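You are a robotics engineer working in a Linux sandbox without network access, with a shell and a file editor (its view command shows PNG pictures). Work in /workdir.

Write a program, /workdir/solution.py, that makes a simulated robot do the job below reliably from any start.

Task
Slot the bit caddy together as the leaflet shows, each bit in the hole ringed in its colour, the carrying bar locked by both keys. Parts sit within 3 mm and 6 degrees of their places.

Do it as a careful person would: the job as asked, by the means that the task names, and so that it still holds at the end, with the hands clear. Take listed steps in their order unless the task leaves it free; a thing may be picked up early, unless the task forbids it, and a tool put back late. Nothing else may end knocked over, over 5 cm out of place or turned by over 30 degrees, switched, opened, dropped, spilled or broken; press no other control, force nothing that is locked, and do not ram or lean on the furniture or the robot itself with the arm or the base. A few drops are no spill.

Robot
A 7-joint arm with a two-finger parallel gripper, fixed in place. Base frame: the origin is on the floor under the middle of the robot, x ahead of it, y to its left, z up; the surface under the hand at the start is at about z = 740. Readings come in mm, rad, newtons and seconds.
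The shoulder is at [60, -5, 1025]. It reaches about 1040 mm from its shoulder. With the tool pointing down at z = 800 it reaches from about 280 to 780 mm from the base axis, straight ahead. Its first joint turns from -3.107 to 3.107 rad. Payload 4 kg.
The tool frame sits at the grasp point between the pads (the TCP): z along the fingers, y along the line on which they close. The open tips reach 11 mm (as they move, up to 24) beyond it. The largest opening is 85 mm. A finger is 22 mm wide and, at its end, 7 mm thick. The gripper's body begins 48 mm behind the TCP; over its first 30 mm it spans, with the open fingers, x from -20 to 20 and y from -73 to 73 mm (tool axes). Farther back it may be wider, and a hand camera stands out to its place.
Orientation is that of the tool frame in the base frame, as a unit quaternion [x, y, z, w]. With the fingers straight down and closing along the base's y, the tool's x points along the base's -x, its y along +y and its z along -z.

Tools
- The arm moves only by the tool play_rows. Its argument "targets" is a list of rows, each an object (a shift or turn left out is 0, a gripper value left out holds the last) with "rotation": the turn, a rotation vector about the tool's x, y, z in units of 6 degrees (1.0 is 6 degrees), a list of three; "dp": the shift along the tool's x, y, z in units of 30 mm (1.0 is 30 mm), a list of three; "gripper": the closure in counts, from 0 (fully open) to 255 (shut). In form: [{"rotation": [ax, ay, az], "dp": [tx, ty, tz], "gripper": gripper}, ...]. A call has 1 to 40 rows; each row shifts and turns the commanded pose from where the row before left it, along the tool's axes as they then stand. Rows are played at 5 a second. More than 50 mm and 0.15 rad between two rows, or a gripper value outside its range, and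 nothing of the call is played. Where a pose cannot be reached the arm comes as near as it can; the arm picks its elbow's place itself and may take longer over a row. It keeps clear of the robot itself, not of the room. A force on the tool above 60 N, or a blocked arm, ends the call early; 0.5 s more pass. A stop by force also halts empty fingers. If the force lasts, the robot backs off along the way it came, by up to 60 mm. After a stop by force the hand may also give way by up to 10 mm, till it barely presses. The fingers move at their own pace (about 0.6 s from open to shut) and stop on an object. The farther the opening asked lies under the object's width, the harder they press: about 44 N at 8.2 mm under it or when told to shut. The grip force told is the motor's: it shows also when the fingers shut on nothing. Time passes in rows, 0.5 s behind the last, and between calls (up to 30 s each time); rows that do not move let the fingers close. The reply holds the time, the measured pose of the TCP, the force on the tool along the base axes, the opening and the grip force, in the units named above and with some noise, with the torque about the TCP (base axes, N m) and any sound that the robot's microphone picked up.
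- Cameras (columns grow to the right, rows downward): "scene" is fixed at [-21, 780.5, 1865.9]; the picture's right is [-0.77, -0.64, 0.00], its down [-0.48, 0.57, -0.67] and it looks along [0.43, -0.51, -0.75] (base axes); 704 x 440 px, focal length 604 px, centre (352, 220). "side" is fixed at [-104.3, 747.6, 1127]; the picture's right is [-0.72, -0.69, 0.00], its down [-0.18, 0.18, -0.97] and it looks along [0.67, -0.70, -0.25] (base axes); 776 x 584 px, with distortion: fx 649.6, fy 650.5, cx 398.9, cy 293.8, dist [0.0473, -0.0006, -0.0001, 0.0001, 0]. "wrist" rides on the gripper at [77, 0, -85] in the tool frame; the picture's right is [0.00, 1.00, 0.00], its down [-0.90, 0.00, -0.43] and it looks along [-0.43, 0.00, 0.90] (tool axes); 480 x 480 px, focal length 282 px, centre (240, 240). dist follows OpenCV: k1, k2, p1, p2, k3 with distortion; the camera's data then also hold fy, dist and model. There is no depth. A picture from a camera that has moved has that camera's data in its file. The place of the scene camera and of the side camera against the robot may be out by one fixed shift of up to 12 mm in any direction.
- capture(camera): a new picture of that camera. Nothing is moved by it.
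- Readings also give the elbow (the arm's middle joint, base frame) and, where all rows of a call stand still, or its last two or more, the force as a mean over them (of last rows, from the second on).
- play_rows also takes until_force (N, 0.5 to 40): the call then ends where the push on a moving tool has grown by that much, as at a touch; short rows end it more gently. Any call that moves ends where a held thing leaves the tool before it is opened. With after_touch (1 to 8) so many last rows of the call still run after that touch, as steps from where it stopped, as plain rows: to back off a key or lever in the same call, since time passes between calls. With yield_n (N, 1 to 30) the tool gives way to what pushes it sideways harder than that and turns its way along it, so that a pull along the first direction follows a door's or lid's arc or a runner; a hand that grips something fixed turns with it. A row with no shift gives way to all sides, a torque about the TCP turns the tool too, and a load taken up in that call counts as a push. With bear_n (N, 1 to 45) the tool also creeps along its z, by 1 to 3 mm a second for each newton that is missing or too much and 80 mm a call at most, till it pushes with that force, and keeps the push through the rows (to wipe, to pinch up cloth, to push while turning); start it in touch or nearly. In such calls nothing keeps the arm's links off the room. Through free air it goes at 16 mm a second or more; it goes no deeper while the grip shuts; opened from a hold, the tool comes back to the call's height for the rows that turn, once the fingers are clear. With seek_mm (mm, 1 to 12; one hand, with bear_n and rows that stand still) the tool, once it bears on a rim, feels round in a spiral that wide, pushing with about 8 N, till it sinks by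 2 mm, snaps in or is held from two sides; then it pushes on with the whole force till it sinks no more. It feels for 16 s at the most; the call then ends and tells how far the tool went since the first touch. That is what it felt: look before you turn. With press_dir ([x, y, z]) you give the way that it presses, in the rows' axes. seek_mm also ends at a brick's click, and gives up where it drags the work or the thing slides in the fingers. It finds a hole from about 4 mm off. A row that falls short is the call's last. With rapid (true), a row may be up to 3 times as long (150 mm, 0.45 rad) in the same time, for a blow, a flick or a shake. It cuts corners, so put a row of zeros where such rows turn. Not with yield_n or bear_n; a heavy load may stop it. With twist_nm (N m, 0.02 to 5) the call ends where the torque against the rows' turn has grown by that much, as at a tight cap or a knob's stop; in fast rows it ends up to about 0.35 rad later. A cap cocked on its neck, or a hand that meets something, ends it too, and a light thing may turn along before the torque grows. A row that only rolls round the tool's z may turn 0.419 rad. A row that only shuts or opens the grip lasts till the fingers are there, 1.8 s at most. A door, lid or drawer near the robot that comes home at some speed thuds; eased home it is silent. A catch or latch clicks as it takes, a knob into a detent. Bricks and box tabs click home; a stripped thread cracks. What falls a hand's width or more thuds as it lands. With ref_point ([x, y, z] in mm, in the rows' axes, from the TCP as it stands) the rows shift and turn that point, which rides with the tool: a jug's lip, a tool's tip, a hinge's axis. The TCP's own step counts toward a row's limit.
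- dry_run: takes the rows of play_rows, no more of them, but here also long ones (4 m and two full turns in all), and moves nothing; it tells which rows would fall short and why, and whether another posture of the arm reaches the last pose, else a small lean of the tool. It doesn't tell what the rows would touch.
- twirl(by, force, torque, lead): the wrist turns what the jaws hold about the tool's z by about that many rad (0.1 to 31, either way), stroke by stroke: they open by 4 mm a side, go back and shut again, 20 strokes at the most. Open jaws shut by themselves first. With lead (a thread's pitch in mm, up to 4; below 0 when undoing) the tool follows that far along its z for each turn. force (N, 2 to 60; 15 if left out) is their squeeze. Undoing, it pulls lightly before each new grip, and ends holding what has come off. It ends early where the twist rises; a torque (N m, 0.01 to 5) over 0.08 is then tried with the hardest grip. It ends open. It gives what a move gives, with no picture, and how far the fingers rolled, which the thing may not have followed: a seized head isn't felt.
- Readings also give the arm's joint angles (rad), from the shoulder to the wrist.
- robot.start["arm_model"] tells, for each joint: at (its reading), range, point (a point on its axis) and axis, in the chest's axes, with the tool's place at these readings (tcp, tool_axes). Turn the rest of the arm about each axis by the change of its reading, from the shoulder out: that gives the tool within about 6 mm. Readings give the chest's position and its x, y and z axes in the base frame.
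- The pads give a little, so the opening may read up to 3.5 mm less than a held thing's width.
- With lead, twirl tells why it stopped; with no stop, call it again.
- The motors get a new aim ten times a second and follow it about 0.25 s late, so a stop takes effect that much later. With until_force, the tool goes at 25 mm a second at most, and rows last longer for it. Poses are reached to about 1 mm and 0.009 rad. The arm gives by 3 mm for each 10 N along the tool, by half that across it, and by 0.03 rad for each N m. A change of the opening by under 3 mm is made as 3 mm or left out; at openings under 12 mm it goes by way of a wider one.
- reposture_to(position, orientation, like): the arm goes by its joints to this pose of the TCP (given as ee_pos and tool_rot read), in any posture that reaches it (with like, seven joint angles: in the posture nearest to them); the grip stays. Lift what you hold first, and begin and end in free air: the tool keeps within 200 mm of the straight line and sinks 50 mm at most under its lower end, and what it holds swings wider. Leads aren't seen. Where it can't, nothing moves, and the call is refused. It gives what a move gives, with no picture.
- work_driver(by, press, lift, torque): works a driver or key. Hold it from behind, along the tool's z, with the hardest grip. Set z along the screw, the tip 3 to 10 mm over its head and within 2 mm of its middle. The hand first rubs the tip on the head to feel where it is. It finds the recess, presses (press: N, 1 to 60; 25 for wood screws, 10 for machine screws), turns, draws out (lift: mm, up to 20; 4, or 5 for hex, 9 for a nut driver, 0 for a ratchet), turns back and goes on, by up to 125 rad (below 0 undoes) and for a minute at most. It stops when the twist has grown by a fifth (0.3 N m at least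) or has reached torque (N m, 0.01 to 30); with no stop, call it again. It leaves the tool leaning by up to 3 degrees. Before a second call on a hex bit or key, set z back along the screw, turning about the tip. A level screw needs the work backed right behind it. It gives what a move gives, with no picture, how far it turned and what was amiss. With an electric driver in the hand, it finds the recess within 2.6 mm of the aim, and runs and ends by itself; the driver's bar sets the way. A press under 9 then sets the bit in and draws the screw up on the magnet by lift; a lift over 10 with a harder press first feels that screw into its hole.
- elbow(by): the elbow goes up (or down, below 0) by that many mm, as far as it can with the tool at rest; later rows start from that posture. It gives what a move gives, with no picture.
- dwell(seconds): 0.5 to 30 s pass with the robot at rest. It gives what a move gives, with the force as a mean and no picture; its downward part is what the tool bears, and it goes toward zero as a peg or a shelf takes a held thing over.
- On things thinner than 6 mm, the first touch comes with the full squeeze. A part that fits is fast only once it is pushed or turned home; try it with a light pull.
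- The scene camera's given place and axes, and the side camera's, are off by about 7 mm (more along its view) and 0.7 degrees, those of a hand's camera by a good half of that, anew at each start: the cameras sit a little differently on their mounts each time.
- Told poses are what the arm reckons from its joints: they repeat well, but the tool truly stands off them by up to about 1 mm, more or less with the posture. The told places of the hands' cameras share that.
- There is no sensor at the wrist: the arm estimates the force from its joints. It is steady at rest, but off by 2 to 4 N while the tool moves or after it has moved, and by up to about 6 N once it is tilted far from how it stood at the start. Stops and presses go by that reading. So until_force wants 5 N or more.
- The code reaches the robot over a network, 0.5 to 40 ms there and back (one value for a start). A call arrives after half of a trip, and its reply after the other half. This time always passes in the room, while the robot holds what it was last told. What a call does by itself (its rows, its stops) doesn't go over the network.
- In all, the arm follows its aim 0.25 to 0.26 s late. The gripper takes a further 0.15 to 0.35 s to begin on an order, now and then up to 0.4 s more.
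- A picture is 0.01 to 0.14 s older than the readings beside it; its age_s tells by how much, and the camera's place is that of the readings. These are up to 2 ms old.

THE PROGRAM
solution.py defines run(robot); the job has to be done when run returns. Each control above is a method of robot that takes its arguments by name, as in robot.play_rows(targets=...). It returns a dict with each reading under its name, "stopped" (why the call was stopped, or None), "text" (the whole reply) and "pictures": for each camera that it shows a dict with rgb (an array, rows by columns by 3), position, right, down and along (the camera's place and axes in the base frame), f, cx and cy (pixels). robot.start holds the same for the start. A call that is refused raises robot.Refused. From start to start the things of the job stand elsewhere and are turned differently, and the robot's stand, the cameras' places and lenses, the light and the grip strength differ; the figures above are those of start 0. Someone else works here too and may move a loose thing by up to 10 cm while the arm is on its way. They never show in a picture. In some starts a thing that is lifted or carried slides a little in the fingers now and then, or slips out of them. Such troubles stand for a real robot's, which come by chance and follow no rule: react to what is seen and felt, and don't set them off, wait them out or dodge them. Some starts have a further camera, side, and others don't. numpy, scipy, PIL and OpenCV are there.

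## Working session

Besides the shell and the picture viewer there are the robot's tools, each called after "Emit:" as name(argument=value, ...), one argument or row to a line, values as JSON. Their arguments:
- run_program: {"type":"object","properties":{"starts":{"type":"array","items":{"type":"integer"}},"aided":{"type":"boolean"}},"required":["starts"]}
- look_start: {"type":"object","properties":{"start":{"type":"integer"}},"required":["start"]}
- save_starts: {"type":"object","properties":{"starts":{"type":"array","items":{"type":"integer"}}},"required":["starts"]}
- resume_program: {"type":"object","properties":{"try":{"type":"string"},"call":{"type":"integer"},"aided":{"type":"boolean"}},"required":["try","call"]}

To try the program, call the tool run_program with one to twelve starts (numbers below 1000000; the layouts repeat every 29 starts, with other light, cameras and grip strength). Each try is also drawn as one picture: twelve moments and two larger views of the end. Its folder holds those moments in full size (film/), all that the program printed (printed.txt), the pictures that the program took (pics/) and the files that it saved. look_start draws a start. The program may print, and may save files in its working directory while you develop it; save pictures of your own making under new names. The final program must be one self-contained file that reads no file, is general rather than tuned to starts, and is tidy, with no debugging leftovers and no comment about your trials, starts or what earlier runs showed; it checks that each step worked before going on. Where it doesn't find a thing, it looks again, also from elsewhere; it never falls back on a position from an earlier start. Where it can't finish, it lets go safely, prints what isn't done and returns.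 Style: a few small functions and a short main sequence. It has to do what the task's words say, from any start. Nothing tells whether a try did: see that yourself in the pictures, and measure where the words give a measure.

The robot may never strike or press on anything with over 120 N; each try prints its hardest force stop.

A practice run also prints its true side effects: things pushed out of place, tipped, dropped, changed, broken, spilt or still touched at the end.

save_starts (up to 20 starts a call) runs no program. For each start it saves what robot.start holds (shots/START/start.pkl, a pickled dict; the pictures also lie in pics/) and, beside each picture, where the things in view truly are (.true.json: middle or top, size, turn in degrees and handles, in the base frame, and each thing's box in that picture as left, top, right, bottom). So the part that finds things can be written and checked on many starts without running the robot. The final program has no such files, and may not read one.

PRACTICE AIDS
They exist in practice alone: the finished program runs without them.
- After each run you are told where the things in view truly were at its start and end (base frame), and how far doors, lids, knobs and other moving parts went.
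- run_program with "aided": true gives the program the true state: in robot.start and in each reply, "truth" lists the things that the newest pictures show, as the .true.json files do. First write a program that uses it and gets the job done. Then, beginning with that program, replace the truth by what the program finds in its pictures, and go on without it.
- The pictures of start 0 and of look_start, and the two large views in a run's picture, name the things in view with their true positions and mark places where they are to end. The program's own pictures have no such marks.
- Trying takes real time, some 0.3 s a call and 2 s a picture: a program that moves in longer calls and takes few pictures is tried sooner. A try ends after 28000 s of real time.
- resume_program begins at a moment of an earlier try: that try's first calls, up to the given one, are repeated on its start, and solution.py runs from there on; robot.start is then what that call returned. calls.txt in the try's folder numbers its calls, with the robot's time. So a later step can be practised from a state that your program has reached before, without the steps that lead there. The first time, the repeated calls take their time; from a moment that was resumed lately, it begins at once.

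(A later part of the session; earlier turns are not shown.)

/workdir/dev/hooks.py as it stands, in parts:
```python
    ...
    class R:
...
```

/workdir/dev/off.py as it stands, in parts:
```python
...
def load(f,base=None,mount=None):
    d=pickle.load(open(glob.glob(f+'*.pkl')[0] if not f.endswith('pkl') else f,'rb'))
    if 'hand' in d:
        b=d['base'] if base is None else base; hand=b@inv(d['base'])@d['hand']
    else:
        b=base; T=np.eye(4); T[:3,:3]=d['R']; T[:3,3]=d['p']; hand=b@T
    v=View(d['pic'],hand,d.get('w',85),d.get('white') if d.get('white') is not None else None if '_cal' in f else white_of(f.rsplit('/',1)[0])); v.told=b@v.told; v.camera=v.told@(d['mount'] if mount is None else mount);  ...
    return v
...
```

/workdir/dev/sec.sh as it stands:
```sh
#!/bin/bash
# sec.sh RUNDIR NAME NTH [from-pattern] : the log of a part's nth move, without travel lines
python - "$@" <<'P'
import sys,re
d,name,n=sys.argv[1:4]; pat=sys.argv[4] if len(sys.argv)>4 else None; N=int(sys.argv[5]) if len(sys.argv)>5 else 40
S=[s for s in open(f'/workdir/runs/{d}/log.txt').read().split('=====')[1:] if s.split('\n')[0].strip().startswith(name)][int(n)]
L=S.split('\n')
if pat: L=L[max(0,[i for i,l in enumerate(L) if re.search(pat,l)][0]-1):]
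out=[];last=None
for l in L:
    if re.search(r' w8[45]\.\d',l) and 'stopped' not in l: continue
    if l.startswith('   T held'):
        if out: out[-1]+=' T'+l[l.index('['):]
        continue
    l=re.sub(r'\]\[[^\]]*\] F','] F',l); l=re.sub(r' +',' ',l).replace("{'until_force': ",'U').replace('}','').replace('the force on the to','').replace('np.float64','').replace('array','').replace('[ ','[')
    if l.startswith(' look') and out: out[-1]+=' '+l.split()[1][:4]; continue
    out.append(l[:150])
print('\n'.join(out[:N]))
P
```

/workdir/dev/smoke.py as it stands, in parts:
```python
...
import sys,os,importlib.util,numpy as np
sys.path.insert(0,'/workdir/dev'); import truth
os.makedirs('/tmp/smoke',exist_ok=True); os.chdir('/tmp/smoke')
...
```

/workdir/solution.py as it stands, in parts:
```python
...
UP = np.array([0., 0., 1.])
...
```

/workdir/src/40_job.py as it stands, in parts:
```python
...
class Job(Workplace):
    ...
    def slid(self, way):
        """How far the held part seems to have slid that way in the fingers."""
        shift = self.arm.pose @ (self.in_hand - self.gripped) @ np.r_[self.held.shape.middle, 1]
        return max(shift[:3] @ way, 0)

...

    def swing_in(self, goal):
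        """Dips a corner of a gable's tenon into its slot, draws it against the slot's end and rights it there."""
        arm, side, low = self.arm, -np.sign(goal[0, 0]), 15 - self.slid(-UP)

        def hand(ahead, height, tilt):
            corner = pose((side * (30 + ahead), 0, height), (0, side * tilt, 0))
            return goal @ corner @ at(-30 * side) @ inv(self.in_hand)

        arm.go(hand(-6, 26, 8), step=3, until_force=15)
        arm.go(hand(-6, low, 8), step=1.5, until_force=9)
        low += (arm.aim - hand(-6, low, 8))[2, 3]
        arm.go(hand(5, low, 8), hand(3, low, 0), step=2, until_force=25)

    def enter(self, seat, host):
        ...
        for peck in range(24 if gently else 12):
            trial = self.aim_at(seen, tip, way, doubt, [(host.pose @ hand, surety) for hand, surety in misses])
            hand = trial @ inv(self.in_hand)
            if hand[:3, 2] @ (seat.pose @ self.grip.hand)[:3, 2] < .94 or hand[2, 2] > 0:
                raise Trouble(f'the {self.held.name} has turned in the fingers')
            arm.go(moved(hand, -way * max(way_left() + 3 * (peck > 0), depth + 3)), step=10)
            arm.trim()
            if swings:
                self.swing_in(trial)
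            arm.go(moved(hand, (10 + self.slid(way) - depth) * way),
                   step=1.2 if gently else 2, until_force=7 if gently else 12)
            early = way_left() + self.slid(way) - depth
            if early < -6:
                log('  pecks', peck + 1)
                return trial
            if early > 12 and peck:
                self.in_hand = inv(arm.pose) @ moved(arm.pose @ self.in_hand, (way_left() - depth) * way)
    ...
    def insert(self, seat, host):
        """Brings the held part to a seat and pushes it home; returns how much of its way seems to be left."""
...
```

```bash
cd /workdir; for d in runs/022_*; do echo $d; grep -E "RESULT|pecks|TROUBLE" $d/log.txt | sed -E 's/^ *[0-9.]+ +//' | tr '\n' ';' | sed 's/RESULT sw//g; s/pecks/p/g' | cut -c1-900; echo; done
```

```text
runs/022_start301
  p 1; -0.8/-0.7/0 -0.1;  p 1; 2.0/-0.7/-3 -6.5;  p 1; 0.0/0.0/0 -0.3;TROUBLE the gable does not go in; 0.0/0.0/0 X;  p 1;  p 4; -1.0/0.7/2 -0.8;  p 2; -2.6/0.0/0 -0.4;  p 1; 0.0/0.0/-3 2.6;  p 5; 1.0/-0.7/0 -0.6;  p 1;

runs/022_start314
TROUBLE the gable does not go in; 2.6/-0.7/0 X;  p 1; 0.0/0.7/0 -0.0;  p 2; -1.0/-0.7/2 2.2;  p 1; 0.0/-0.7/-3 3.4;  p 2; -2.6/-0.7/0 1.3;  p 1; -0.8/0.7/0 0.5;  p 1; 0.8/-0.7/0 0.7;  p 2; -1.4/0.0/2 2.3;  p 1; 2.0/-0.7/0 5.5;  p 1;

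runs/022_start364
  p 1; -1.4/0.0/0 0.3;  p 1; -2.6/0.7/0 0.0;  p 2; -1.0/-0.7/2 2.1;  p 2; 1.4/-0.7/2 1.9;  p 1; 0.0/0.0/0 0.0;  p 1; 0.0/0.0/-3 -0.8;  p 1; -0.8/0.0/0 0.3;  p 1; 2.6/0.0/0 -0.4;  p 1; 2.0/-0.7/0 -0.2;  p 1; 0.8/0.7/-3 2.8;  p 1; -2.0/0.0/0 -0.0;  p 2; 0.0/-0.7/2 2.0;  p 1; 0.0/0.0/0 0.0;  p 1; 1.0/0.0/0 -0.2;  p 1;

runs/022_start369
  p 1; 1.4/0.0/0 0.6;  p 1; 2.0/0.0/0 0.1;  p 2; 0.0/-0.7/2 1.6;  p 2; 0.8/-0.7/2 1.5;  p 2; 1.0/0.0/2 1.7;  p 2; -2.0/0.0/2 1.6;  p 1; -0.8/-0.7/2 -1.8;  p 1; -1.4/0.7/-3 3.0;  p 7; -2.6/0.0/0 -0.5;  p 1; 0.0/0.7/0 -0.3;  p 1; 2.6/0.7/2 -2.3;  p 1; -1.0/0.7/0 -0.4;  p 1; 0.0/0.7/-3 3.0;  p 1; 0.0/0.0/-3 3.2;  p 1;

runs/022_start370
  p 1; -1.0/0.0/-3 3.0;  p 1; 0.8/0.7/-3 -8.8;  p 1; 0.0/-0.7/0 -0.3;  p 1; 0.0/0.0/0 -0.2;  p 1; -1.4/0.0/-3 2.8;  p 1; 2.0/-0.7/0 -0.6;  p 2; 0.0/0.0/2 2.5;  p 1; 1.0/0.0/-3 -1.5;  p 2; 2.6/-0.7/0 0.1;  p 1; 1.4/0.0/0 -0.5;  p 1; -0.8/0.0/0 -0.2;  p 1; -2.6/-0.7/0 -0.1;  p 1; -2.0/0.0/-3 2.9;  p 1; 0.0/0.7/0 -0.1;  p 1;
```

```bash
cd /workdir; cat dev/pk3.py | head -30; dev/sec.sh runs/022_start301 gable 4 . 70 | cut -c1-170
```

```text
import sys,re,numpy as np
d,n=sys.argv[1],int(sys.argv[2]); N=int(sys.argv[3]) if len(sys.argv)>3 else 14
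sec=open(f'/workdir/runs/{d}/log.txt').read().split('=====')[1:][n].split('TROUBLE')[0]; out=[]; cur=''
num=lambda s:list(map(float,re.findall(r'-?\d+\.?\d*',s)))
for l in sec.split('\n'):
    if l.startswith('  host'): cur+=' H%.1f,%.1f'%tuple(num(l)[1:3])
    if l.startswith('  in hand'): v=num(l); cur+=' I%.2f x%.1f y%.1f z%.1f p%.1f'%(v[0],-(v[1]-np.radians(v[5])*111),-v[2],v[3],v[5])
    if re.search(r"until_force': (7|12)",l):
        v=num(l[:l.index('{')]); out.append(cur); cur='aim %.1f,%.1f  e%.1f,%.1f,%.1f r%.1f,%.1f F%d,%d,%d'%(v[2]-v[5],v[3]-v[6],v[5],v[6],v[7],v[8],v[9],v[11],v[12],v[13])
    if l.startswith('   T held') and cur.startswith('aim') and ' T' not in cur: cur+=' T'+re.sub(' +',' ',l[l.index('['):])
print('\n'.join((out+[cur])[:N]))Traceback (most recent call last):
  File "<stdin>", line 3, in <module>
FileNotFoundError: [Errno 2] No such file or directory: '/workdir/runs/runs/022_start301/log.txt'
```

```bash
cd /workdir; cat src/30_arm.py; cat dev/hooks.py
```

```text
# ---------------------------------------------------------------- the arm

SHOULDER, HAND_LENGTH = np.array([60., -5., 1025.]), 309
UPPER_ARM, FOREARM = 420.8, 314.3
FOLDED, STRETCHED = 277, 727      # the wrist's least and greatest distance from the shoulder
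CAMERA = np.array([76.9, 0., -84.6])


class Arm:
    """The robot, moved and read in the plate's frame."""

    def __init__(self, robot):
        self.robot = robot
        self.base = np.eye(4)      # the robot's base
        self.mount = np.eye(4)     # the wrist camera against its told pose
        self.white = None          # the tones of the plate in that camera's pictures
        self.offsets = []          # that pose against the hand's readings, in the base frame
        self.read(robot.start)
        self.aim = self.pose       # the commanded pose

    def read(self, reply):
        hand = pose(reply['ee_pos'], Rotation.from_quat(reply['tool_rot']).as_rotvec(degrees=True))
        self.pose, self.width, self.reply = self.base @ hand, reply['width'], reply

    def rebase(self, origin):
        """From now on, poses count from this origin."""
        self.base, self.pose, self.aim = (inv(origin) @ T for T in (self.base, self.pose, self.aim))

    def wrist(self, hand):
        """The wrist's place for a pose, from the shoulder."""
        return apply(hand, -HAND_LENGTH * UP) - apply(self.base, SHOULDER)

    def overreach(self, hand):
        """How much too far away a pose is. Where the wrist would bend by over 114 degrees, the elbow has to help."""
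        wrist = self.wrist(hand)
        bend = max(np.arccos(np.clip(unit(wrist) @ hand[:3, 2], -1, 1)) - np.radians(114), 0)
        reach = FOREARM * np.cos(bend) + np.sqrt(UPPER_ARM ** 2 - (FOREARM * np.sin(bend)) ** 2)
        return norm(wrist) - min(reach, STRETCHED)

    def drawn_in(self, hand):
        """The pose, shifted towards the robot as far as it takes to reach it."""
        while self.overreach(hand) > 1 and norm(self.wrist(hand)[:2]) > 50:
            hand = moved(hand, -2 * unit(self.wrist(hand) * (1, 1, 0)))
        return hand

    def split(self, hand):
        """A pose as place, lean, heading and the heading's bearing from the shoulder; the last joint
        keeps in range while the heading stays within half a turn of that bearing."""
        lean = swing(-UP, hand[:3, 2])
        level = pose(turn=-lean) @ hand
        out = hand[:3, 3] - apply(self.base, SHOULDER)
        bearing, heading = np.degrees(np.arctan2([out[1], level[1, 0]], [out[0], level[0, 0]]))
        return np.r_[hand[:3, 3], lean[:2], bearing + (heading - bearing + 180) % 360 - 180, bearing]

    def strain(self, hand):
        """How awkward a pose is for the arm."""
        far, near, (*_, heading, bearing) = self.overreach(hand), FOLDED - norm(self.wrist(hand)), self.split(hand)
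        if max(far, near) > 0:
            return np.inf
        return (max(far + 45, 0) / 25) ** 2 + (max(near + 100, 0) / 50) ** 2 + (abs(heading - bearing) / 125) ** 6

    def between(self, start, end, step):
        """Poses on the straight way."""
        a, b = self.split(start)[:6], self.split(end)[:6]
        n = int(np.ceil(max(norm((b - a)[:3]) / step, norm((b - a)[3:]) / min(7, step), 1)))
        return [pose(s[:3], (*s[3:5], 0)) @ hand_at((0, 0, 0), s[5]) for s in np.linspace(a, b, n + 1)[1:]]

    def route(self, goal, height):
        """The corners of a way at some height; the hand hangs plumb on it if it would else fold the arm too far."""
        corners = [moved(T, (height - T[2, 3]) * UP) for T in (self.aim, goal)]
        if min(norm(self.wrist(T)) for T in self.between(*corners, 15)) < FOLDED:
            corners[1:1] = [hand_at(T[:3, 3], self.split(T)[5]) for T in corners]
        return corners

    def play(self, way, opening=None, **options):
        """Plays one row for each pose; tells whether all were played without a stop."""
        for i in range(0, len(way), 40):
            chain = [self.aim] + way[i:i + 40]
            rows = [{'dp': list(T[:3, 3] / 30), 'rotation': list(turn_of(T) / 6)}
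                    for T in (inv(a) @ b for a, b in zip(chain, chain[1:]))]
            if opening is not None:
                rows[0]['gripper'] = int(np.clip(round((85.3 - opening) * 3), 0, 255))
            self.read(self.robot.play_rows(targets=rows, **options))
            self.aim = chain[-1]
            if self.reply['stopped'] or norm((self.pose - self.aim)[:3, 3]) > 8:
                self.aim = self.stop_on(chain)
                return False
        return True

    def stop_on(self, chain):
        """The commanded pose after an early end: on the rows' line, as far as the hand got."""
        stops = []
        for a, b in zip(chain, chain[1:]):
            line, step = (b - a)[:3, 3], inv(a) @ b
            share = np.clip((self.pose - a)[:3, 3] @ line / (line @ line + 1e-9), 0, 1)
            stops.append(a @ pose(share * step[:3, 3], share * turn_of(step)))
        stop = min(stops, key=lambda T: norm((T - self.pose)[:3, 3]) + norm(turn_of(inv(T) @ self.pose)))
        return stop if norm((stop - self.pose)[:3, 3]) < 4 else self.pose

    def go(self, *goals, step=42, **options):
        """Moves through the goals in straight lines, pausing at each."""
        way = [self.aim]
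        for start, goal in zip((self.aim, *goals), goals):
            for hand in self.between(start, goal, step) + [goal]:
                way += self.between(way[-1], self.drawn_in(hand), 45)
        return self.play(way[1:], **options)

    def grip(self, opening):
        self.play([self.aim] * 2, opening)

    def unwind(self, place):
        """Goes by the joints to a place high in free air, in the plain posture: hand down, elbow up, no joint wound."""
        place = apply(inv(self.base), place)
        bearing = np.arctan2(*(place - SHOULDER)[1::-1])
        hand = hand_at(place, np.degrees(bearing))
        self.read(self.robot.reposture_to(position=list(place), like=[bearing, .5, 0, 1.2, 0, 1.4, 0],
                                          orientation=list(Rotation.from_matrix(hand[:3, :3]).as_quat())))
        self.aim = self.base @ hand

    def trim(self):
        """In free air, lets the commanded pose follow a lasting offset of the measured one."""
        error = inv(self.aim) @ self.pose
        self.aim = self.aim @ pose(.3 * error[:3, 3], .3 * turn_of(error))

    def look(self):
        view = View(self.robot.capture(camera='wrist')['pictures']['wrist'], self.pose, self.width, self.white)
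        self.offsets.append(view.eye - apply(inv(self.base) @ self.pose, CAMERA))
        view.told = self.base @ moved(view.told, -np.mean(self.offsets, axis=0))
        view.camera = view.told @ self.mount
        return view


def eye_at(place, heading=0, lean=25):
    """The hand's pose that puts its camera at this place; at a lean of 25 it looks straight down."""
    return hand_at(place, heading, lean) @ pose(-CAMERA)


# ================= development hooks =================
import pickle, time, traceback
np.set_printoptions(suppress=True, linewidth=220)
LOG = open('log.txt', 'w', buffering=1)
def log(*a):
    if a[0] == '=====': STATE['tag'] = a[1].split()[0]
    print(*a, file=LOG)
def fmt(T): return f"{T[:3, 3].round(1)}"
def vec(T): return np.r_[T[:3, 3], turn_of(T)].round(2)
STATE = {'n': 0, 'tag': '', 'truth': {}, 'job': None}
_play = Arm.play
def play(self, poses, opening=None, **o):
    ok = _play(self, poses, opening, **o); r = self.reply; e = self.pose @ inv(poses[-1])
    log(f" {r['time']:.1f} n{len(poses)} {fmt(self.pose)} e{(self.pose - poses[-1])[:3, 3].round(1)}{turn_of(e).round(1)} F{np.round(self.base[:3,:3] @ r['wrist_force'], 0)} w{r['width']}",
        f"q{np.round(r['joint angles'], 1)}" if len(poses) > 8 and not o else '', o or '', (r['stopped'] or '')[:(38 if 'as was asked' in (r['stopped'] or '') else 200)], r.get('sound') or '', [l for l in r['text'].split('\n') if 'out of reach' in l] or '')
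    note_truth(self, r.get('truth'))
    return ok
def note_truth(arm, truth):
    job = STATE['job']; STATE['last'] = truth or STATE.get('last')
    if not job or job.arm.white is None: return
    for t in truth or []:
        c = np.array(t['centre'], float); seen = STATE['truth'].setdefault(t['name'], [])
        if not any(norm(c - o) < 2.5 for o in seen):
            p = apply(arm.base, c); held = job.held and norm(p - arm.pose[:3, 3]) < 90 and job.held.name.split()[-1] in t['name']
            if held: log('   T held', t['name'], apply(inv(arm.pose), p).round(1), t['tilt'])
            else:
                if STATE['tag'] not in ('cal', 'survey'): log('   T NEW', t['name'], p.round(), t['yaw'], t['tilt'])
                seen.append(c)
Arm.play = play
_look = Arm.look
def look(self):
    cap = self.robot.capture
    box_ = {}
    class R:
        def capture(s, camera): box_['r'] = cap(camera=camera); return box_['r']
    robot, self.robot = self.robot, R()
    try: v = _look(self)
    finally: self.robot = robot
    STATE['n'] += 1; job = STATE['job']; truth = box_['r'].get('truth')
    name = f"v{STATE['n']:03d}_{STATE['tag']}"
    pickle.dump({'pic': box_['r']['pictures']['wrist'], 'hand': self.pose, 'w': self.width, 'base': self.base, 'mount': self.mount, 'white': self.white, 'truth': truth,
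                 'things': [(t.name, t.pose) for t in job.things()] if job else [], 'held': job and job.held and (job.held.name, job.in_hand)}, open(name + '.pkl', 'wb'))
    log('  look', name); note_truth(self, truth)
    return v
Arm.look = look
_init = Job.__init__
def init(self, robot): _init(self, robot); STATE['job'] = self
Job.__init__ = init
```

```bash
cd /workdir; dev/sec.sh 022_start301 gable 4 . 60 | cut -c1-170; echo; dev/sec.sh 022_start314 gable 1 . 55 | tail -32| cut -c1-170
```

```text
 gable
 plan 0.7 w 9 [-4.25 0. 126.03] [0.17 0. -0.98] src [-71. 425. 101. 0. -10. 0. 45.] dst [-4. 112. 106. 0. -10. 0. 12.] 20 v023 v024 v025
 measured gable 0.89 0.95 [-67.62 424.99 -23.56] [0. -0. 1.]
 plan 0.7 w 9 [-4.25 0. 126.03] [0.17 0. -0.98] src [-72. 425. 102. 0. -10. 0. 45.] dst [-4. 112. 106. 0. -10. 0. 12.] 20
 332.3 n2 [-84.2 464.8 175.5] e[0.3 -0.1 0.3] F[0. -0. -0.] w20.5 
 334.0 n6 [-79.4 425.9 147.2] e[-0.1 1. 0.4] F[-1. -0. -1.] w20.5  v026
 measured gable 0.9 0.91 [-67.6 425.01 -23.56] [0. -0. 1.]
 337.6 n13 [-71.4 424.4 101.8] e[0.4 -0.6 -0.7] F[0. 1. 0.] w20.5 U8 
 338.9 n2 [-71.7 424.7 102. ] e[0.1 -0.3 -0.5] F[-0. 1. 1.] w8.8 
 340.7 n6 [-71.7 425. 134.1] e[0.1 -0. -0.4] F[0. -1. -2.] w8.8  T[-4.  -0.2 51.7] 0 v027 T[-4.  -0.2 51.7] 0
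 in hand 0.7 [-0.32 0.41 -1.08 -0.13 -0. 0.08] False
 347.2 n25 [-5.5 112.4 161.7] e[-0.5 -0.3 -0.8] F[1. 2. -0.] w8.8 q[0.3 0.4 0.1 1.7 0. 0.8 -0.2]  T[-4.5  0.2 52.3] 1
 349.1 n7 [-4.6 112.7 147.7] e[0.4 0. 0.2] F[0. -0. 1.] w8.8 U15  T[-4.4 -0.5 52.3] 1 v028 T[-4.4 -0.5 52.3] 1
 host 1.0 [-0.27 -0. 0.17]
 in hand 0.69 [0.2 -0.13 0.74 -0.1 0.26 0.16] False
 350.6 n2 [-5.3 112.1 147.5] e[-0. -0.4 -0.2] F[1. -0. -1.] w8.8  T[-4.6 -0.1 52.1] 1
 352.5 n7 [-17.1 112.6 136. ] e[0.2 0.1 0.1] F[2. 1. -1.] w8.8 U15  T[-4.8 -0.5 51.7] 9
 354.8 n9 [-17. 112.3 124.9] e[0.3 -0.2 0. ] F[1. 1. 1.] w8.8 U9  T[-4.7  0.2 51.6] 9
 359.1 n19 [-8.3 112.9 124.2] e[-0. 0.4 1.6] F[-3. -1. 3.] w8.8 U25  T[-3.4 -0.1 52. ] 2
 360.4 n4 [-6.1 113. 124.5] e[-0.8 0.5 6.9] F[-7. 0. 11.] w8.8 U12  T[-4.5  0.  52.1] 1 v029 T[-4.5  0.  52.1] 1
 host 1.0 [-0.14 0.26 0.36]
 in hand 0.74 [-0.45 -0.6 3.32 0.13 -0.08 -0.3 ] True
 361.9 n3 [-4.7 111.8 131.1] e[0.4 -0.4 0.3] F[0. 0. -4.] w8.8  T[-4.2 -0.1 51.7] 1
 363.7 n6 [-16.8 111.6 136.2] e[0.3 -0.6 0.1] F[1. 0. -2.] w8.8 U15  T[-4.8 -0.3 50.9] 9
 366.0 n9 [-16.5 112. 125.5] e[0.6 -0.2 0.4] F[0. 0. 1.] w8.8 U9  T[-4.1  0.1 51.4] 9
 370.3 n19 [-7.7 112. 123.6] e[0.4 -0.2 0.8] F[-2. 2. -0.] w8.8 U25  T[-3.8  0.  51.3] 2
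 371.7 n4 [-4.9 112.5 124.7] e[0.2 0.3 6.9] F[-1. 0. 0.] w8.8 U12 stopped in row 4: o  T[-4.7  0.5 51.2] 0
 372.6 n2 [-2.2 111.9 132.2] e[2.9 -0.1 1.4] F[-0. 2. -2.] w8.8  T[-4.5 -0.1 51.8] 0
 374.3 n6 [-15.2 112.1 137.6] e[1.9 0.1 1.5] F[1. 0. -1.] w8.8 U15  T[-4.7  0.1 51.4] 8
 376.6 n9 [-14.9 112.5 126. ] e[2.2 0.5 0.9] F[-0. -1. -1.] w8.8 U9  T[-5.1  0.5 51.6] 8
 381.0 n19 [-5.8 112.6 124.4] e[2.3 0.6 1.6] F[-0. -0. -0.] w8.8 U25  T[-4.9  0.6 51.9] 1
 382.3 n4 [-3.2 112.6 124.9] e[1.9 0.6 7.1] F[-6. 0. 9.] w8.8 U12  T[-5.3 -0.5 51.3] 1
 383.4 n3 [-2. 112.6 132.4] e[3.1 0.6 1.6] F[-0. 1. -3.] w8.8  T[-5.7  0.5 50.7] 0
 385.1 n6 [-15.2 112.9 136.8] e[1.9 0.9 0.7] F[1. 1. -1.] w8.8 U15  T[-5.5 -0.2 51.2] 7
 387.4 n9 [-14.6 112.4 126.4] e[2.5 0.4 1.3] F[1. 1. 0.] w8.8 U9  T[-5.3  0.3 51.9] 7
 391.8 n19 [-5.7 112.6 123.1] e[2.4 0.6 0.3] F[-1. 0. -1.] w8.8 U25  T[-4.4  0.6 50.6] 0
 393.1 n4 [-3.1 112.5 119. ] e[2. 0.5 1.2] F[-3. 1. 1.] w8.8 U12  T[-5.3  0.4 51.4] 1
 pecks 4
 394.8 n6 [-3.2 112.6 107. ] e[1.9 0.6 3.2] F[-2. 0. 4.] w8.8 U12  T[-5.6 -0.5 51.4] 1
 left -0.8
RESULT sw -1.0/0.7/2 -0.8
 396.5 n2 [-3.2 112.6 107. ] e[1.9 0.6 3.2] F[1. 0. 1.] w20.5  T[-6.8 -0.4 52.2] 0
 397.4 n2 [-1.8 112. 107.4] e[2.4 0. 1.4] F[-0. 1. -0.] w20.5  T[-7.2 -1.  52.4] 0
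 398.8 n2 [-1.9 112. 107.3] e[2.3 0. 1.3] F[-1. 1. -0.] w8.8  T[-7.1  0.  52.4] 0
 400.7 n7 [-1.4 112.2 152.7] e[2.8 0.2 1.7] F[0. -1. -2.] w8.8  T[-6.5  0.2 51.9] 0
 401.6 n2 [8.4 133. 152.4] e[2.6 1. 1.4] F[-1. -2. -1.] w8.8  T[-7.4  0.  52.4] 0


 gable
 plan 1.5 w 9 [-8.38 0. 126.77] [0.34 0. -0.94] src [-60. 425. 103. 0. -20. -0. 53.] dst [-8. 112. 107. 0. -20. 0. 28.] 20 v022 v023 v024
 measured gable 0.87 0.88 [-52.08 425.51 -24.33] [0. -0. 1.]
 plan 1.5 w 9 [-8.38 0. 126.77] [0.34 0. -0.94] src [-60. 425. 102. -0. -20. -0. 53.] dst [-8. 112. 107. 0. -20. 0. 28.] 20
 293.8 n2 [-86. 464.6 174. ] e[-0.1 -0.3 0.4] F[-1. -1. 2.] w20.8 
 295.6 n6 [-76. 425.6 144.3] e[-0.3 0.2 -0.4] F[-1. -1. 2.] w20.8  v025
 measured gable 0.88 0.94 [-52.05 425.54 -24.35] [0. -0. 1.]
 299.1 n12 [-60. 425.7 102.6] e[0.5 0.2 0.2] F[-0. 1. -0.] w20.8 U8 
 300.4 n2 [-60. 425.6 102.4] e[0.5 0.1 -0. ] F[-0. 1. -0.] w9.2 
 301.9 n5 [-60.3 425.1 134.7] e[0.2 -0.4 0.3] F[-2. -0. -0.] w9.2  T[-11.    0.1  51.5] 0 v026 T[-11.    0.1  51.5] 0
 in hand 0.7 [-0.27 0.2 -0.15 -0.05 0.07 0.18] False
 308.4 n25 [-8.2 112.7 163.1] e[-0.1 0. 1.4] F[0. -2. 2.] w9.2 q[0.7 0.5 0.1 1.7 0.2 0.7 -0.7]  T[-10.4  -0.6  52.1] 0
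 310.4 n7 [-8. 112.6 148. ] e[0.1 -0.1 1.3] F[-1. -2. 1.] w9.2 U15  T[-10.6   0.3  52. ] 0 v027 T[-10.6   0.3  52. ] 0
 host 1.0 [0.48 0.67 0.13]
 in hand 0.73 [-0.1 -0.61 -0.57 -0.01 0.15 0.19] False
 311.8 n2 [-7.4 113.3 148.8] e[0.2 0.6 0.8] F[-0. -2. 1.] w9.2  T[-11.1  -0.   51.6] 0
 313.9 n8 [-19.9 113.1 135.4] e[-0.5 0.4 0.7] F[-1. -0. 1.] w9.2 U15  T[-10.8  -0.1  51.9] 8
 316.3 n9 [-19. 112.9 125. ] e[0.4 0.2 1.3] F[-2. -0. -0.] w9.2 U9  T[-10.5  -0.3  51.5] 8
 320.4 n18 [-10.9 112.9 123. ] e[-0.3 0.2 1.1] F[-4. -1. 0.] w8.8 U25  T[-9.2  0.  51.4] 2
 321.8 n4 [-7.9 112.6 118.2] e[-0.3 -0.1 1.3] F[-2. 0. 1.] w8.8 U12  T[-10.5  -0.4  52.2] 0
 pecks 1
 323.5 n6 [-7.5 113.2 106.8] e[0.1 0.5 3.9] F[-2. -1. 4.] w8.8 U12  T[-11.2   0.3  51.6] 0
 left -0.0
RESULT sw 0.0/0.7/0 -0.0
 325.2 n2 [-7.5 113.1 106.8] e[0.1 0.4 3.9] F[-0. 0. 1.] w20.4  T[-11.2   0.2  51.6] 0
 326.4 n3 [-8.1 112.6 108.3] e[0.3 0.6 1.5] F[-1. -2. 1.] w20.4  T[-10.8  -0.7  53.2] 0
 327.7 n2 [-8.2 112.6 108.1] e[0.2 0.6 1.3] F[-2. -2. 1.] w9.2  T[-10.5  -0.7  53.1] 0
 329.6 n7 [-8.1 112.2 153.4] e[0.3 0.2 1.6] F[-0. -2. -1.] w8.8  T[-10.7  -0.1  53.4] 0
 330.6 n2 [1.7 132.6 152.6] e[0.1 0.6 0.8] F[-1. -0. 0.] w8.8  T[-10.3  -0.7  52.7] 0
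```

```bash
cd /workdir; dev/sec.sh 022_start301 gable 3 . 75 | grep -v "^ *$" | cut -c1-130 | awk 'NR<40 || /in hand|host/'; echo; dev/sec.sh 022_start314 gable 0 . 75 | cut -c1-130 | awk 'NR>8 && NR<42'
```

```text
 gable
 139.3 n6 [-3.1 111.5 161.4] e[0.5 -0.5 0.3] F[-1. 0. -1.] w8.8  T[-4.6 -0.7 50.9] 0
 141.3 n7 [-3.4 112.2 146.4] e[0.2 0.2 0.3] F[-2. 1. 0.] w8.8 U15  T[-4.3 -0.  50.9] 0 v014 T[-4.3 -0.  50.9] 0
 host 1.0 [0.22 -0.16 0.34]
 in hand 0.72 [-0.32 0.69 -1.36 -0.1 0.04 0.04] False
 142.8 n2 [-3.4 112.2 146.4] e[-0. -0.3 -0. ] F[-2. 1. 0.] w8.8  T[-4.3 -0.  50.9] 0
 144.7 n7 [-15.1 112.7 134.9] e[0.1 0.2 0. ] F[-0. 1. -1.] w8.8 U15  T[-4.7 -0.4 51.4] 8
 147.0 n9 [-15.2 112.6 124.1] e[-0. 0.1 0.2] F[-0. -1. 1.] w8.8 U9  T[-4.6  0.5 51.6] 8
 151.1 n18 [-6.5 112.5 123.7] e[-0.1 0. 2.3] F[-3. 1. 1.] w8.8 U25  T[-4.  -0.5 51.2] 2
 152.4 n4 [-4. 112.7 123.9] e[-0.6 0.2 7.5] F[-8. -0. 12.] w8.8 U12  T[-4.7 -0.2 51.3] 0 v015 T[-4.7 -0.2 51.3] 0
 host 1.0 [-0.57 0.34 0.09]
 in hand 0.75 [0.16 -0.75 2.31 0.13 0.22 -0.2 ] True
 153.9 n3 [-3.3 112.4 129.7] e[0.9 0.2 0.5] F[-0. -0. -3.] w8.8  T[-4.4  0.5 51.2] 0
 155.7 n6 [-15.6 112.8 135.4] e[0.4 0.6 0.8] F[1. 0. -3.] w8.8 U15  T[-5.2 -0.2 50.7] 8
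 158.0 n9 [-15.9 112.3 124.1] e[0.1 0.1 0.5] F[-0. 1. -0.] w8.8 U9  T[-4.8  0.3 50.6] 8
 162.1 n18 [-7.4 112.2 123. ] e[-0.2 -0. 1.8] F[-3. 0. 0.] w8.8 U25  T[-3.1  0.1 50.7] 2
 163.4 n4 [-4.6 112.8 123.4] e[-0.4 0.6 7.2] F[-7. -1. 10.] w8.8 U12  T[-3.9 -0.2 51. ] 1
 164.5 n3 [-3.1 112.3 130.1] e[1.1 0.1 0.9] F[-0. 1. -3.] w8.8  T[-4.5  0.2 50.6] 1
 166.2 n6 [-15.8 111.8 135.1] e[0.2 -0.4 0.5] F[-0. 0. -1.] w8.8 U15  T[-4.7 -0.2 50.5] 9
 168.6 n9 [-15.4 112.3 124.3] e[0.6 0.1 0.7] F[0. 0. -0.] w8.8 U9  T[-4.2  0.3 50.9] 9
 172.7 n18 [-7.5 112.6 122.5] e[-0.3 0.4 1.3] F[-3. 0. 0.] w8.8 U25  T[-3.9  0.6 50. ] 2
 174.0 n4 [-4.9 112.8 123. ] e[-0.7 0.6 6.8] F[-7. -0. 8.] w8.8 U12  T[-4.6 -0.2 50.4] 1
 175.1 n3 [-3.2 112.2 130.3] e[1. -0. 1.1] F[-1. 0. -2.] w8.8  T[-4.5  0.1 49.8] 1
 176.8 n6 [-15.5 112.1 135.8] e[0.5 -0.1 1.2] F[1. 0. -2.] w8.8 U15  T[-4.1  0.1 50.5] 9
 179.1 n9 [-15.7 112.2 124.6] e[0.3 -0. 1. ] F[-1. 0. 1.] w8.8 U9  T[-3.9  0.2 50.3] 9
 183.3 n18 [-6.9 112.1 122.6] e[0.3 -0.1 1.4] F[-3. 1. 0.] w8.8 U25  T[-3.6  0.1 50.2] 2
 184.6 n4 [-4.5 112.8 122.9] e[-0.3 0.6 6.7] F[-7. 0. 9.] w8.8 U12  T[-3.9 -0.2 50.5] 1
 185.7 n3 [-3.3 112.2 130.4] e[0.9 -0. 1.2] F[-1. -0. -2.] w8.8  T[-4.2  0.2 49.9] 1
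 187.4 n6 [-16. 112.6 135.8] e[-0. 0.4 1.2] F[-0. 1. -3.] w8.8 U15  T[-4.5  0.4 50.3] 9
 189.7 n9 [-15.9 112.7 124.8] e[0.1 0.5 1.2] F[-1. 1. 1.] w8.8 U9  T[-4.6  0.6 50.3] 9
 193.9 n18 [-6.8 112.3 122.9] e[0.4 0.1 1.7] F[-2. 1. -0.] w8.8 U25  T[-3.7 -0.  50.5] 2
 195.2 n4 [-4.6 112.9 123. ] e[-0.4 0.7 6.8] F[-7. 0. 9.] w8.8 U12  T[-4.5 -0.4 49.4] 1 v016 T[-4.5 -0.4 49.4] 1
 host 1.0 [-0.27 0.23 0.12]
 in hand 0.74 [-0.64 0.36 3.21 -0. 0.13 -0.12] True
 196.7 n3 [-3.1 112.8 130.5] e[0.8 0.3 1.3] F[-0. 0. -1.] w8.8  T[-4.3  0.5 50. ] 1
 198.4 n6 [-15.2 112.5 136.1] e[0.5 0. 1.4] F[1. 0. -2.] w8.8 U15  T[-4.3 -0.5 49.7] 10
 200.7 n9 [-15. 112.8 124.8] e[0.7 0.3 1.1] F[-1. 0. 1.] w8.8 U9  T[-4.3 -0.2 49.3] 10
 204.8 n18 [-6.2 112.6 122.7] e[0.7 0.1 1.5] F[-2. 0. -0.] w8.8 U25  T[-3.4  0.5 50.4] 2
 206.2 n4 [-4.2 113. 122.9] e[-0.3 0.5 6.7] F[-7. 1. 9.] w8.8 U12  T[-3.9 -0.  49.4] 1
 host 1.0 [-0.36 0.08 0.3 ]
 in hand 0.56 [0.63 -0.07 5.41 0.04 -0.33 -0.19] True

 T NEW cross divider [-55. 315. -3.] 0.0 0
 T NEW cross divider [-55. 262. -3.] 0.0 0
 T NEW cross divider [-55. 209. -3.] 0.0 0
 T NEW white boring bit [65. -279. 20.] -90.0 0
 T NEW yellow boring bit [-5. -341. 20.] -90.0 0
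 T NEW orange boring bit [65. -403. 20.] -90.0 0
 T NEW red boring bit [-5. -217. 20.] -90.0 0
 T NEW green boring bit [27. -440. -15.] -86.0 85
 T NEW blue boring bit [102. -196. -14.] -155.0 83
 T NEW purple boring bit [-48. -265. -13.] 2.0 81
 T NEW black boring bit [65. -341. 20.] -90.0 0 v006 v007 v008
 measured gable 0.91 0.92 [-55.16 424.84 -24.15] [0. -0. 1.]
 plan 1.5 w 9 [-4.25 0. 126.03] [0.17 0. -0.98] src [-59. 425. 102. -0. -10. -0. 53.] dst [-4. 112. 106. 0. -10. 0. 27.] 20
 52.9 n2 [-80.9 451.1 175.5] e[-0.1 -0. -0.4] F[-1. -1. 1.] w20.4 
 54.7 n6 [-66.8 424.3 145.2] e[-0.1 -0.5 -1. ] F[-1. -1. 2.] w20.4  v009
 measured gable 0.89 0.94 [-55.18 424.94 -24.21] [0. -0. 1.]
 58.1 n12 [-59.7 425.2 101.8] e[-0.2 0.3 0. ] F[-1. -1. -1.] w20.4 U8 
 59.5 n2 [-59.7 425.2 101.7] e[-0.2 0.3 -0.1] F[-1. -1. -1.] w8.8 
 61.0 n5 [-59.9 424.8 134.2] e[-0.4 -0.1 0.4] F[-2. -1. -0.] w8.8  T[-3.9 -0.4 51.7] 0 v010 T[-3.9 -0.4 51.7] 0
 in hand 0.67 [0.06 0.23 0.06 -0.05 0.11 -0.04] False
 67.7 n25 [-5.5 111.2 160.4] e[-1. -0.1 -0.6] F[-0. -0. 2.] w8.8 q[0.5 0.6 -0.1 1.5 0.1 1. -0.6]  T[-4.3  0.2 51.7] 2
 69.6 n7 [-4.9 111.1 145.8] e[-0.4 -0.2 -0.2] F[-2. -0. 0.] w8.8 U15  T[-3.9  0.1 51.1] 2 v011 T[-3.9  0.1 51.1] 2
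 host 1.0 [0.06 0.25 0.2 ]
 in hand 0.68 [0.3 0.58 -1.45 -0.03 -0.23 0.01] False
 71.2 n2 [-5.5 111.9 145.5] e[-1.1 -0.2 -0.3] F[-3. -0. 0.] w8.8  T[-4.2 -0.1 50.8] 2
 73.2 n7 [-16.4 112.5 134.1] e[-0.2 0.4 -0.4] F[-2. -2. -0.] w8.8 U15  T[-4.4  0.3 51.2] 6
 75.5 n9 [-16.3 112.3 126.6] e[-0.1 0.2 3.1] F[-2. -2. 7.] w8.8 U9  T[-3.5  0.1 73.8] 0
 79.6 n18 [-11.5 113.7 127. ] e[-4.1 1.6 5.8] F[-9. -2. 12.] w8.8 U25  T[ 3.5  0.5 72.4] 1
 81.0 n4 [-10.1 113.8 124.9] e[-5.7 1.7 8.7] F[-12. -3. 16.] w8.8 U12  T[ 2.7  0.6 70.1] 1 v012 T[ 2.7  0.6 70.1] 1
 host 0.98 [0.7 0.44 0.06]
 in hand 0.61 [0.77 0.48 1.18 0.11 -0.29 -0.26] True
 82.3 n2 [-5.2 113.2 127.2] e[-1.4 0.4 -1.8] F[-13. -2. 14.] w8.8  T[-0.9  0.1 70.1] 3
 84.1 n6 [-11.2 111.3 125.7] e[4.3 -1.5 -8.7] F[-1. -0. -1.] w8.8 U15  T[-6.9 -0.5 68.9] 1
```

```bash
cd /workdir; cat > dev/_v.py <<'E'
import pickle,glob,numpy as np,sys
from scipy.spatial.transform import Rotation as R
for d in sorted(glob.glob('runs/022_*')+glob.glob('runs/020_*')):
    f=sorted(glob.glob(d+'/v0[1-9]*.pkl'))[0]; v=pickle.load(open(f,'rb'))
    print(d, R.from_matrix(v['base'][:3,:3]).as_rotvec(degrees=True).round(2), np.linalg.inv(v['base'])[:3,3].round(1), R.from_matrix(v['mount'][:3,:3]).as_rotvec(degrees=True).round(2))
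E
python dev/_v.py; grep -E "until_force': (25|12)" runs/022_start301/log.txt | sed -n 7,22p | cut -c1-100; sed -n 1,131p src/10_kit.py
```

```text
runs/020_start351 [  0.     0.   -44.94] [435.8 343.3 776. ] [-0.15 -0.24 -0.  ]
runs/020_start355 [ 0.    0.   44.91] [ 307.2 -399.9  775.6] [ 0.22 -0.28 -0.06]
runs/020_start358 [0.   0.   0.06] [550.9  35.8 775.8] [-0.02  0.24 -0.16]
runs/020_start364 [ 0.    0.   -0.07] [551.1  35.  775.9] [-0.06  0.15 -0.02]
runs/020_start365 [  0.     0.   -45.04] [470.2 307.6 775.4] [-0.11 -0.1   0.24]
runs/020_start366 [ 0.    0.   -0.04] [549.9  85.6 775.5] [-0.26 -0.06 -0.11]
runs/020_start367 [0.   0.   0.01] [550.4 -14.6 775.8] [ 0.51 -0.18  0.37]
runs/020_start368 [ 0.    0.   -0.07] [500.3 -64.8 775.6] [-0.46 -0.   -0.19]
runs/020_start369 [ 0.    0.   -0.02] [600.6  35.4 775.5] [ 0.21 -0.11  0.18]
runs/020_start370 [0.   0.   0.01] [549.4  84.8 775.6] [0.02 0.07 0.26]
runs/022_start301 [ 0.    0.   -0.02] [550.1 -15.1 775.5] [-0.45 -0.02 -0.16]
runs/022_start314 [ 0.  0. -0.] [549.9 134.9 775.4] [-0.12  0.08 -0.07]
runs/022_start364 [ 0.    0.   -0.02] [551.   35.1 776.1] [-0.05  0.14  0.02]
runs/022_start369 [ 0.    0.   -0.07] [600.8  35.3 775.4] [ 0.22 -0.08  0.12]
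runs/022_start370 [0.   0.   0.04] [549.8  84.8 775.6] [0.01 0.06 0.28]
 127.6 n18 [ -7.2 112.6 121.6] e[-0.4  0.3  0.3][0.  0.2 0. ] F[-2.  1. -0.] w8.8  {'until_force': 2
 128.9 n4 [ -3.6 112.2 116.3] e[ 0.2 -0.1 -0. ][0.  0.2 0. ] F[-3. -0. -1.] w8.8  {'until_force': 12
 130.6 n6 [ -4.5 112.7 106. ] e[-0.7  0.4  3.7][-0.1 -0.5  0. ] F[-6. -1.  9.] w8.8  {'until_force':
 151.1 n18 [ -6.5 112.5 123.7] e[-0.1  0.   2.3][ 0.1  0.2 -0. ] F[-3.  1.  1.] w8.8  {'until_force'
 152.4 n4 [ -4.  112.7 123.9] e[-0.6  0.2  7.5][ 0.2  0.1 -0. ] F[-8. -0. 12.] w8.8  {'until_force':
 162.1 n18 [ -7.4 112.2 123. ] e[-0.2 -0.   1.8][-0.   0.1  0.1] F[-3.  0.  0.] w8.8  {'until_force'
 163.4 n4 [ -4.6 112.8 123.4] e[-0.4  0.6  7.2][0.1 0.2 0.1] F[-7. -1. 10.] w8.8  {'until_force': 12
 172.7 n18 [ -7.5 112.6 122.5] e[-0.3  0.4  1.3][ 0.1  0.1 -0.1] F[-3.  0.  0.] w8.8  {'until_force'
 174.0 n4 [ -4.9 112.8 123. ] e[-0.7  0.6  6.8][ 0.1  0.1 -0.1] F[-7. -0.  8.] w8.8  {'until_force':
 183.3 n18 [ -6.9 112.1 122.6] e[ 0.3 -0.1  1.4][ 0.1  0.1 -0. ] F[-3.  1.  0.] w8.8  {'until_force'
 184.6 n4 [ -4.5 112.8 122.9] e[-0.3  0.6  6.7][ 0.1  0.2 -0. ] F[-7.  0.  9.] w8.8  {'until_force':
 193.9 n18 [ -6.8 112.3 122.9] e[0.4 0.1 1.7][-0.2  0.1 -0. ] F[-2.  1. -0.] w8.8  {'until_force': 2
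 195.2 n4 [ -4.6 112.9 123. ] e[-0.4  0.7  6.8][-0.2  0.4 -0. ] F[-7.  0.  9.] w8.8  {'until_force':
 204.8 n18 [ -6.2 112.6 122.7] e[0.7 0.1 1.5][-0. -0. -0.] F[-2.  0. -0.] w8.8  {'until_force': 25} 
 206.2 n4 [ -4.2 113.  122.9] e[-0.3  0.5  6.7][ 0.1  0.4 -0. ] F[-7.  1.  9.] w8.8  {'until_force':
 215.4 n18 [ -6.2 113.2 122.5] e[0.7 0.7 1.3][-0.   0.1 -0. ] F[-1. -0. -1.] w8.8  {'until_force': 2


# ---------------------------------------------------------------- the kit and the hand

MAT, TABLE, MAT_SIZE = -24, -36, np.array([158, 460])
WINDOW = 91     # the height of the bar's underside in the gables
SHANK = 4       # the radius of a bit's shank
CONE, HEAD, CROWN, BIT_LENGTH = 66, 73, 80, 87      # heights over its foot; the crown is the head's middle
# In the leaflet's order: head radius, ring on the plate, paint.
BITS = {
    'black': (17.5, (28, -84), (.26, .27, .30)),
    'purple': (15, (28, -28), (.54, .38, .81)),
    'blue': (13, (28, 28), (.28, .45, .85)),
    'green': (11, (28, 84), (.23, .53, .35)),
    'red': (10, (-28, -84), (.72, .31, .33)),
    'orange': (9, (-28, -28), (.97, .55, .33)),
    'yellow': (7.5, (-28, 28), (.92, .80, .33)),
    'white': (6, (-28, 84), (.88, .93, 1.02)),
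}
RING_RADIUS = 16.8
# Like the paints, against the colour of the plate.
BACKDROPS = {'mat': (.415, .51, .51), 'shaded mat': (.22, .27, .27), 'bench': (.79, .68, .54),
             'block': (.88, .72, .48), 'dark wood': (.62, .46, .39), 'plate': (1, 1, 1)}


def notch(x, z, bottom):
    """A notch's outline at x, in an edge at height z that is walked with the board on the left."""
    side = 1 if bottom > z else -1
    lip = z + 1.5 * side
    return [(x - 6.25 * side, z), (x - 4.75 * side, lip), (x - 4.75 * side, bottom),
            (x + 4.75 * side, bottom), (x + 4.75 * side, lip), (x + 6.25 * side, z)]


def board(half, solids, holes=(), step=3):
    """A 9 mm board from the right half of its outline (x, z), walked from the bottom up."""
    half = [p for p in half if p[0] > 0]
    outline = half + [(-x, z) for x, z in reversed(half)]
    lines = []
    for corners in (outline, *holes):
        front, back = (np.array([(x, y, z) for x, z in corners], float) for y in (-4.5, 4.5))
        lines += loop(front) + loop(back) + [(a, b) for a, b in zip(front, back)]
    return Shape([np.array([(s * x, y, z) for x, z in solid for s in (-1, 1) for y in (-4.5, 4.5)])
                  for solid in solids], lines, step)


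TENON = [(30, 0), (30, 20)]
NECK = [(39, 60), (25, 134), (14, 148)]
GABLE = board(TENON + [(75, 20), (75, 60)] + notch(56, 60, 40) + NECK, [TENON, [(75, 20), (75, 60)], NECK],
              [[(-10.4, 110.5), (10.4, 110.5), (10.4, 129.5), (-10.4, 129.5)]])
TENONED_RAIL = board(TENON + [(106.5, 20), (106.5, 60)] + notch(56, 60, 40) + notch(0, 60, 40),
                     [TENON, [(106.5, 20), (106.5, 60)]])
SIDE_RAIL = board(notch(112, 0, 20) + [(135, 0), (135, 40)] + notch(56, 40, 20) + notch(0, 40, 20),
                  [[(135, 0), (135, 40)]])
DIVIDER = board(notch(0, 0, 20) + notch(56, 0, 20) + [(75, 0), (75, 40)], [[(75, 0), (75, 40)]])
KEY_STEM, KEY_HEAD = [(4, 0), (4, 28.5)], [(13, 28.5), (13, 40.5), (10, 43.5)]
KEY = board(KEY_STEM + KEY_HEAD, [KEY_STEM, KEY_HEAD], step=2)
BAR = Shape([box((-145, 145), (-10, 10), (0, 18))],
            [side for z in (0, 18) for side in loop(rectangle(145, 10, z))[1::2] + 3 * loop(rectangle(145, 8, z))[::2]]
            + 3 * [side for x in (-122, 122) for side in loop(rectangle(5, 4.35, 18, (x, 0)))])
PLATE = Shape([box((-75, 75), (-135, 135), (MAT, 0))],
              [side for name, bit in BITS.items() if name != 'white'
               for side in loop(ring(RING_RADIUS, 0, bit[1], 32))]
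              + loop(rectangle(75, 135)) + loop(rectangle(4.75, 30.25))
              + [side for v in (-112, 112) for side in loop(rectangle(30.25, 4.75, 0, (0, v)))], 6)
BLOCK_HOLES = box((-35, 35), (-93, -31, 31, 93), (0,))
BLOCK = Shape([box((-55, 55), (-120, 120), (0, 24))],
              loop(rectangle(55, 120, 24))
              + [side for hole in BLOCK_HOLES for side in loop(ring(4.6, 24, hole, 16))], 6)
BENCH = Shape([box((-185, 330), (-800, 500), (-80, TABLE)),
               box((-160, 158), (-460, 460), (-80, MAT)),
               box((330, 400), (-800, 500), (-80, 800)),
               np.array([(u, v, z) for u, z in ((165, TABLE), (270, 255), (330, 255), (330, TABLE))
                         for v in (-212, 212)], float),
               box((-91, 91), (-148, 148), (MAT, -12))])


def battens(half_x, half_y, height, centres, lines=()):
    return Shape([np.vstack([rectangle(half_x, half_y, z, centre) for z in (0, height)]) for centre in centres],
                 [side for centre in centres for side in loop(rectangle(half_x, half_y, height, centre))] + [*lines])


# The racks that the wooden parts come in, from the part's foot.
CLEATS = battens(40, 4.25, 13.5, [(0, -9.25), (0, 9.25)])
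KEY_HOLDER = battens(16.5, 19, 16, [(0, 0)], 3 * loop(rectangle(4.6, 5.1, 16)))
RESTS = battens(8, 20, -10, [(-75, 0), (75, 0)])


class BitShape(Shape):
    """A boring bit along z, its foot at the origin: shank, cone and head."""

    def __init__(self, radius):
        self.radius, self.neck = radius, .45 * radius + 2.5
        self.pieces = [(SHANK, 0, SHANK, CONE), (SHANK + .5, CONE, self.neck, HEAD),
                       (radius, HEAD, radius, BIT_LENGTH)]
        self.head = np.vstack([ring(.7 * radius, z, n=6) for z in (HEAD + 3, BIT_LENGTH - 3)])
        self.foot = np.vstack([ring(2, z, n=4) for z in (1.5, 5)])
        super().__init__([np.vstack([ring(r0, z0), ring(r1, z1)]) for r0, z0, r1, z1 in self.pieces])

    def edges(self, eye):
        lines = loop(ring(SHANK, 0, n=16)) + loop(ring(self.radius, HEAD, n=32))
        lines += loop(ring(self.radius, BIT_LENGTH, n=32))
        for r0, z0, r1, z1 in self.pieces:
            spread = np.arccos(min(r0 / (norm(eye[:2]) + 1e-9), 1))
            for a in np.arctan2(eye[1], eye[0]) + np.array([-spread, spread]):
                lines.append([np.array([r * np.cos(a), r * np.sin(a), z]) for r, z in ((r0, z0), (r1, z1))])
        return along(lines, 2.5)


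@lru_cache(None)
def hand_shape(opening):
    """The gripper with its linkage at this opening, its cameras and the wrist, in the tool's frame."""
    def link(half_x, *joints, pad=6):
        return np.array([(x, y + dy, z + dz) for x in (-half_x, half_x) for y, z in joints
                         for dy, dz, _ in ring(pad, n=6)])
    face = opening / 2
    angle = np.arccos((face - 5.7) / 57.5)
    inner = np.array([face + 7.5, -77.5 + 57.5 * np.sin(angle)])
    outer, tip = inner + (18, -6.5), inner[1] + 44.5
    knuckle = (30.6, -83.5) + 31.7 * np.array([np.cos(angle - .99), np.sin(angle - .99)])
    finger = [np.vstack([box((-11, 11), (face, face + 7), (tip,)),
                         box((-11, 11), (face, face + 12), (tip - 8, tip - 38))]),
              link(13.5, inner, outer), link(13.5, outer, knuckle + (6, -10)),
              link(13.5, knuckle, (30.6, -83.5)), link(19.5, inner, (13.2, -77.5))]
    palm = np.vstack([box((-18, 18), (-20, 20), (-64,)), box((-28, 28), (-43, 43), (-88, -104))])
    return Shape(finger + [f * (1, -1, 1) for f in finger]
                 + [palm, rod(40, -260, -102), rod(50, -350, -260), box((64, 102), (-14, 14), (-118, -86)),
                    box((-62, -35), (-16, 16), (-122, -84)), box((30, 70), (-47, 47), (-168, -142))])


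def reach_of_tips(opening):
    return hand_shape(opening).corners[:, 2].max()
```

```bash
cd /workdir; cat > dev/_e.py <<'E'
import sys; sys.path.insert(0,'/workdir/dev'); from sub import sub
sub('40_job.py', '''    def swing_in(self, goal):
        """Dips a corner of a gable's tenon into its slot, draws it against the slot's end and rights it there."""
        arm, side, low = self.arm, -np.sign(goal[0, 0]), 15 - self.slid(-UP)
''', '''    def swing_in(self, goal, side):
        """Dips a corner of a gable's tenon into its slot, draws it against the slot's end and rights it there."""
        arm, low = self.arm, 15 - self.slid(-UP)
''', "self.swing_in(trial)", "self.swing_in(trial, -np.sign(trial[0, 0]) * (-1) ** peck)")
E
python dev/_e.py; cat build.sh; ./build.sh final; awk 'length>120' solution.py | head; wc solution.py; python -m pyflakes solution.py 2>&1 | head; OMP_NUM_THREADS=1 timeout 500 python dev/smoke.py 0 2>&1 | tail -5
```

```text
#!/bin/bash
cd /workdir
if [ "$1" = final ]; then cat src/*.py | grep -v '^ *log(' > solution.py; else cat src/*.py dev/hooks.py ${1:+dev/$1.py} > solution.py; fi
cat src/*.py > dev/core.py
python -m py_compile solution.py && wc -l solution.py
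1612 solution.py
 1612 10625 82164 solution.py
python3.13: No module named pyflakes
The caddy is complete.
end 1062 ['gab', 'gab', 'ten', 'sid', 'sid', 'div', 'div', 'div', 'bla', 'pur', 'blu', 'gre', 'red', 'ora', 'yel', 'whi', 'bar', 'key', 'key']
```

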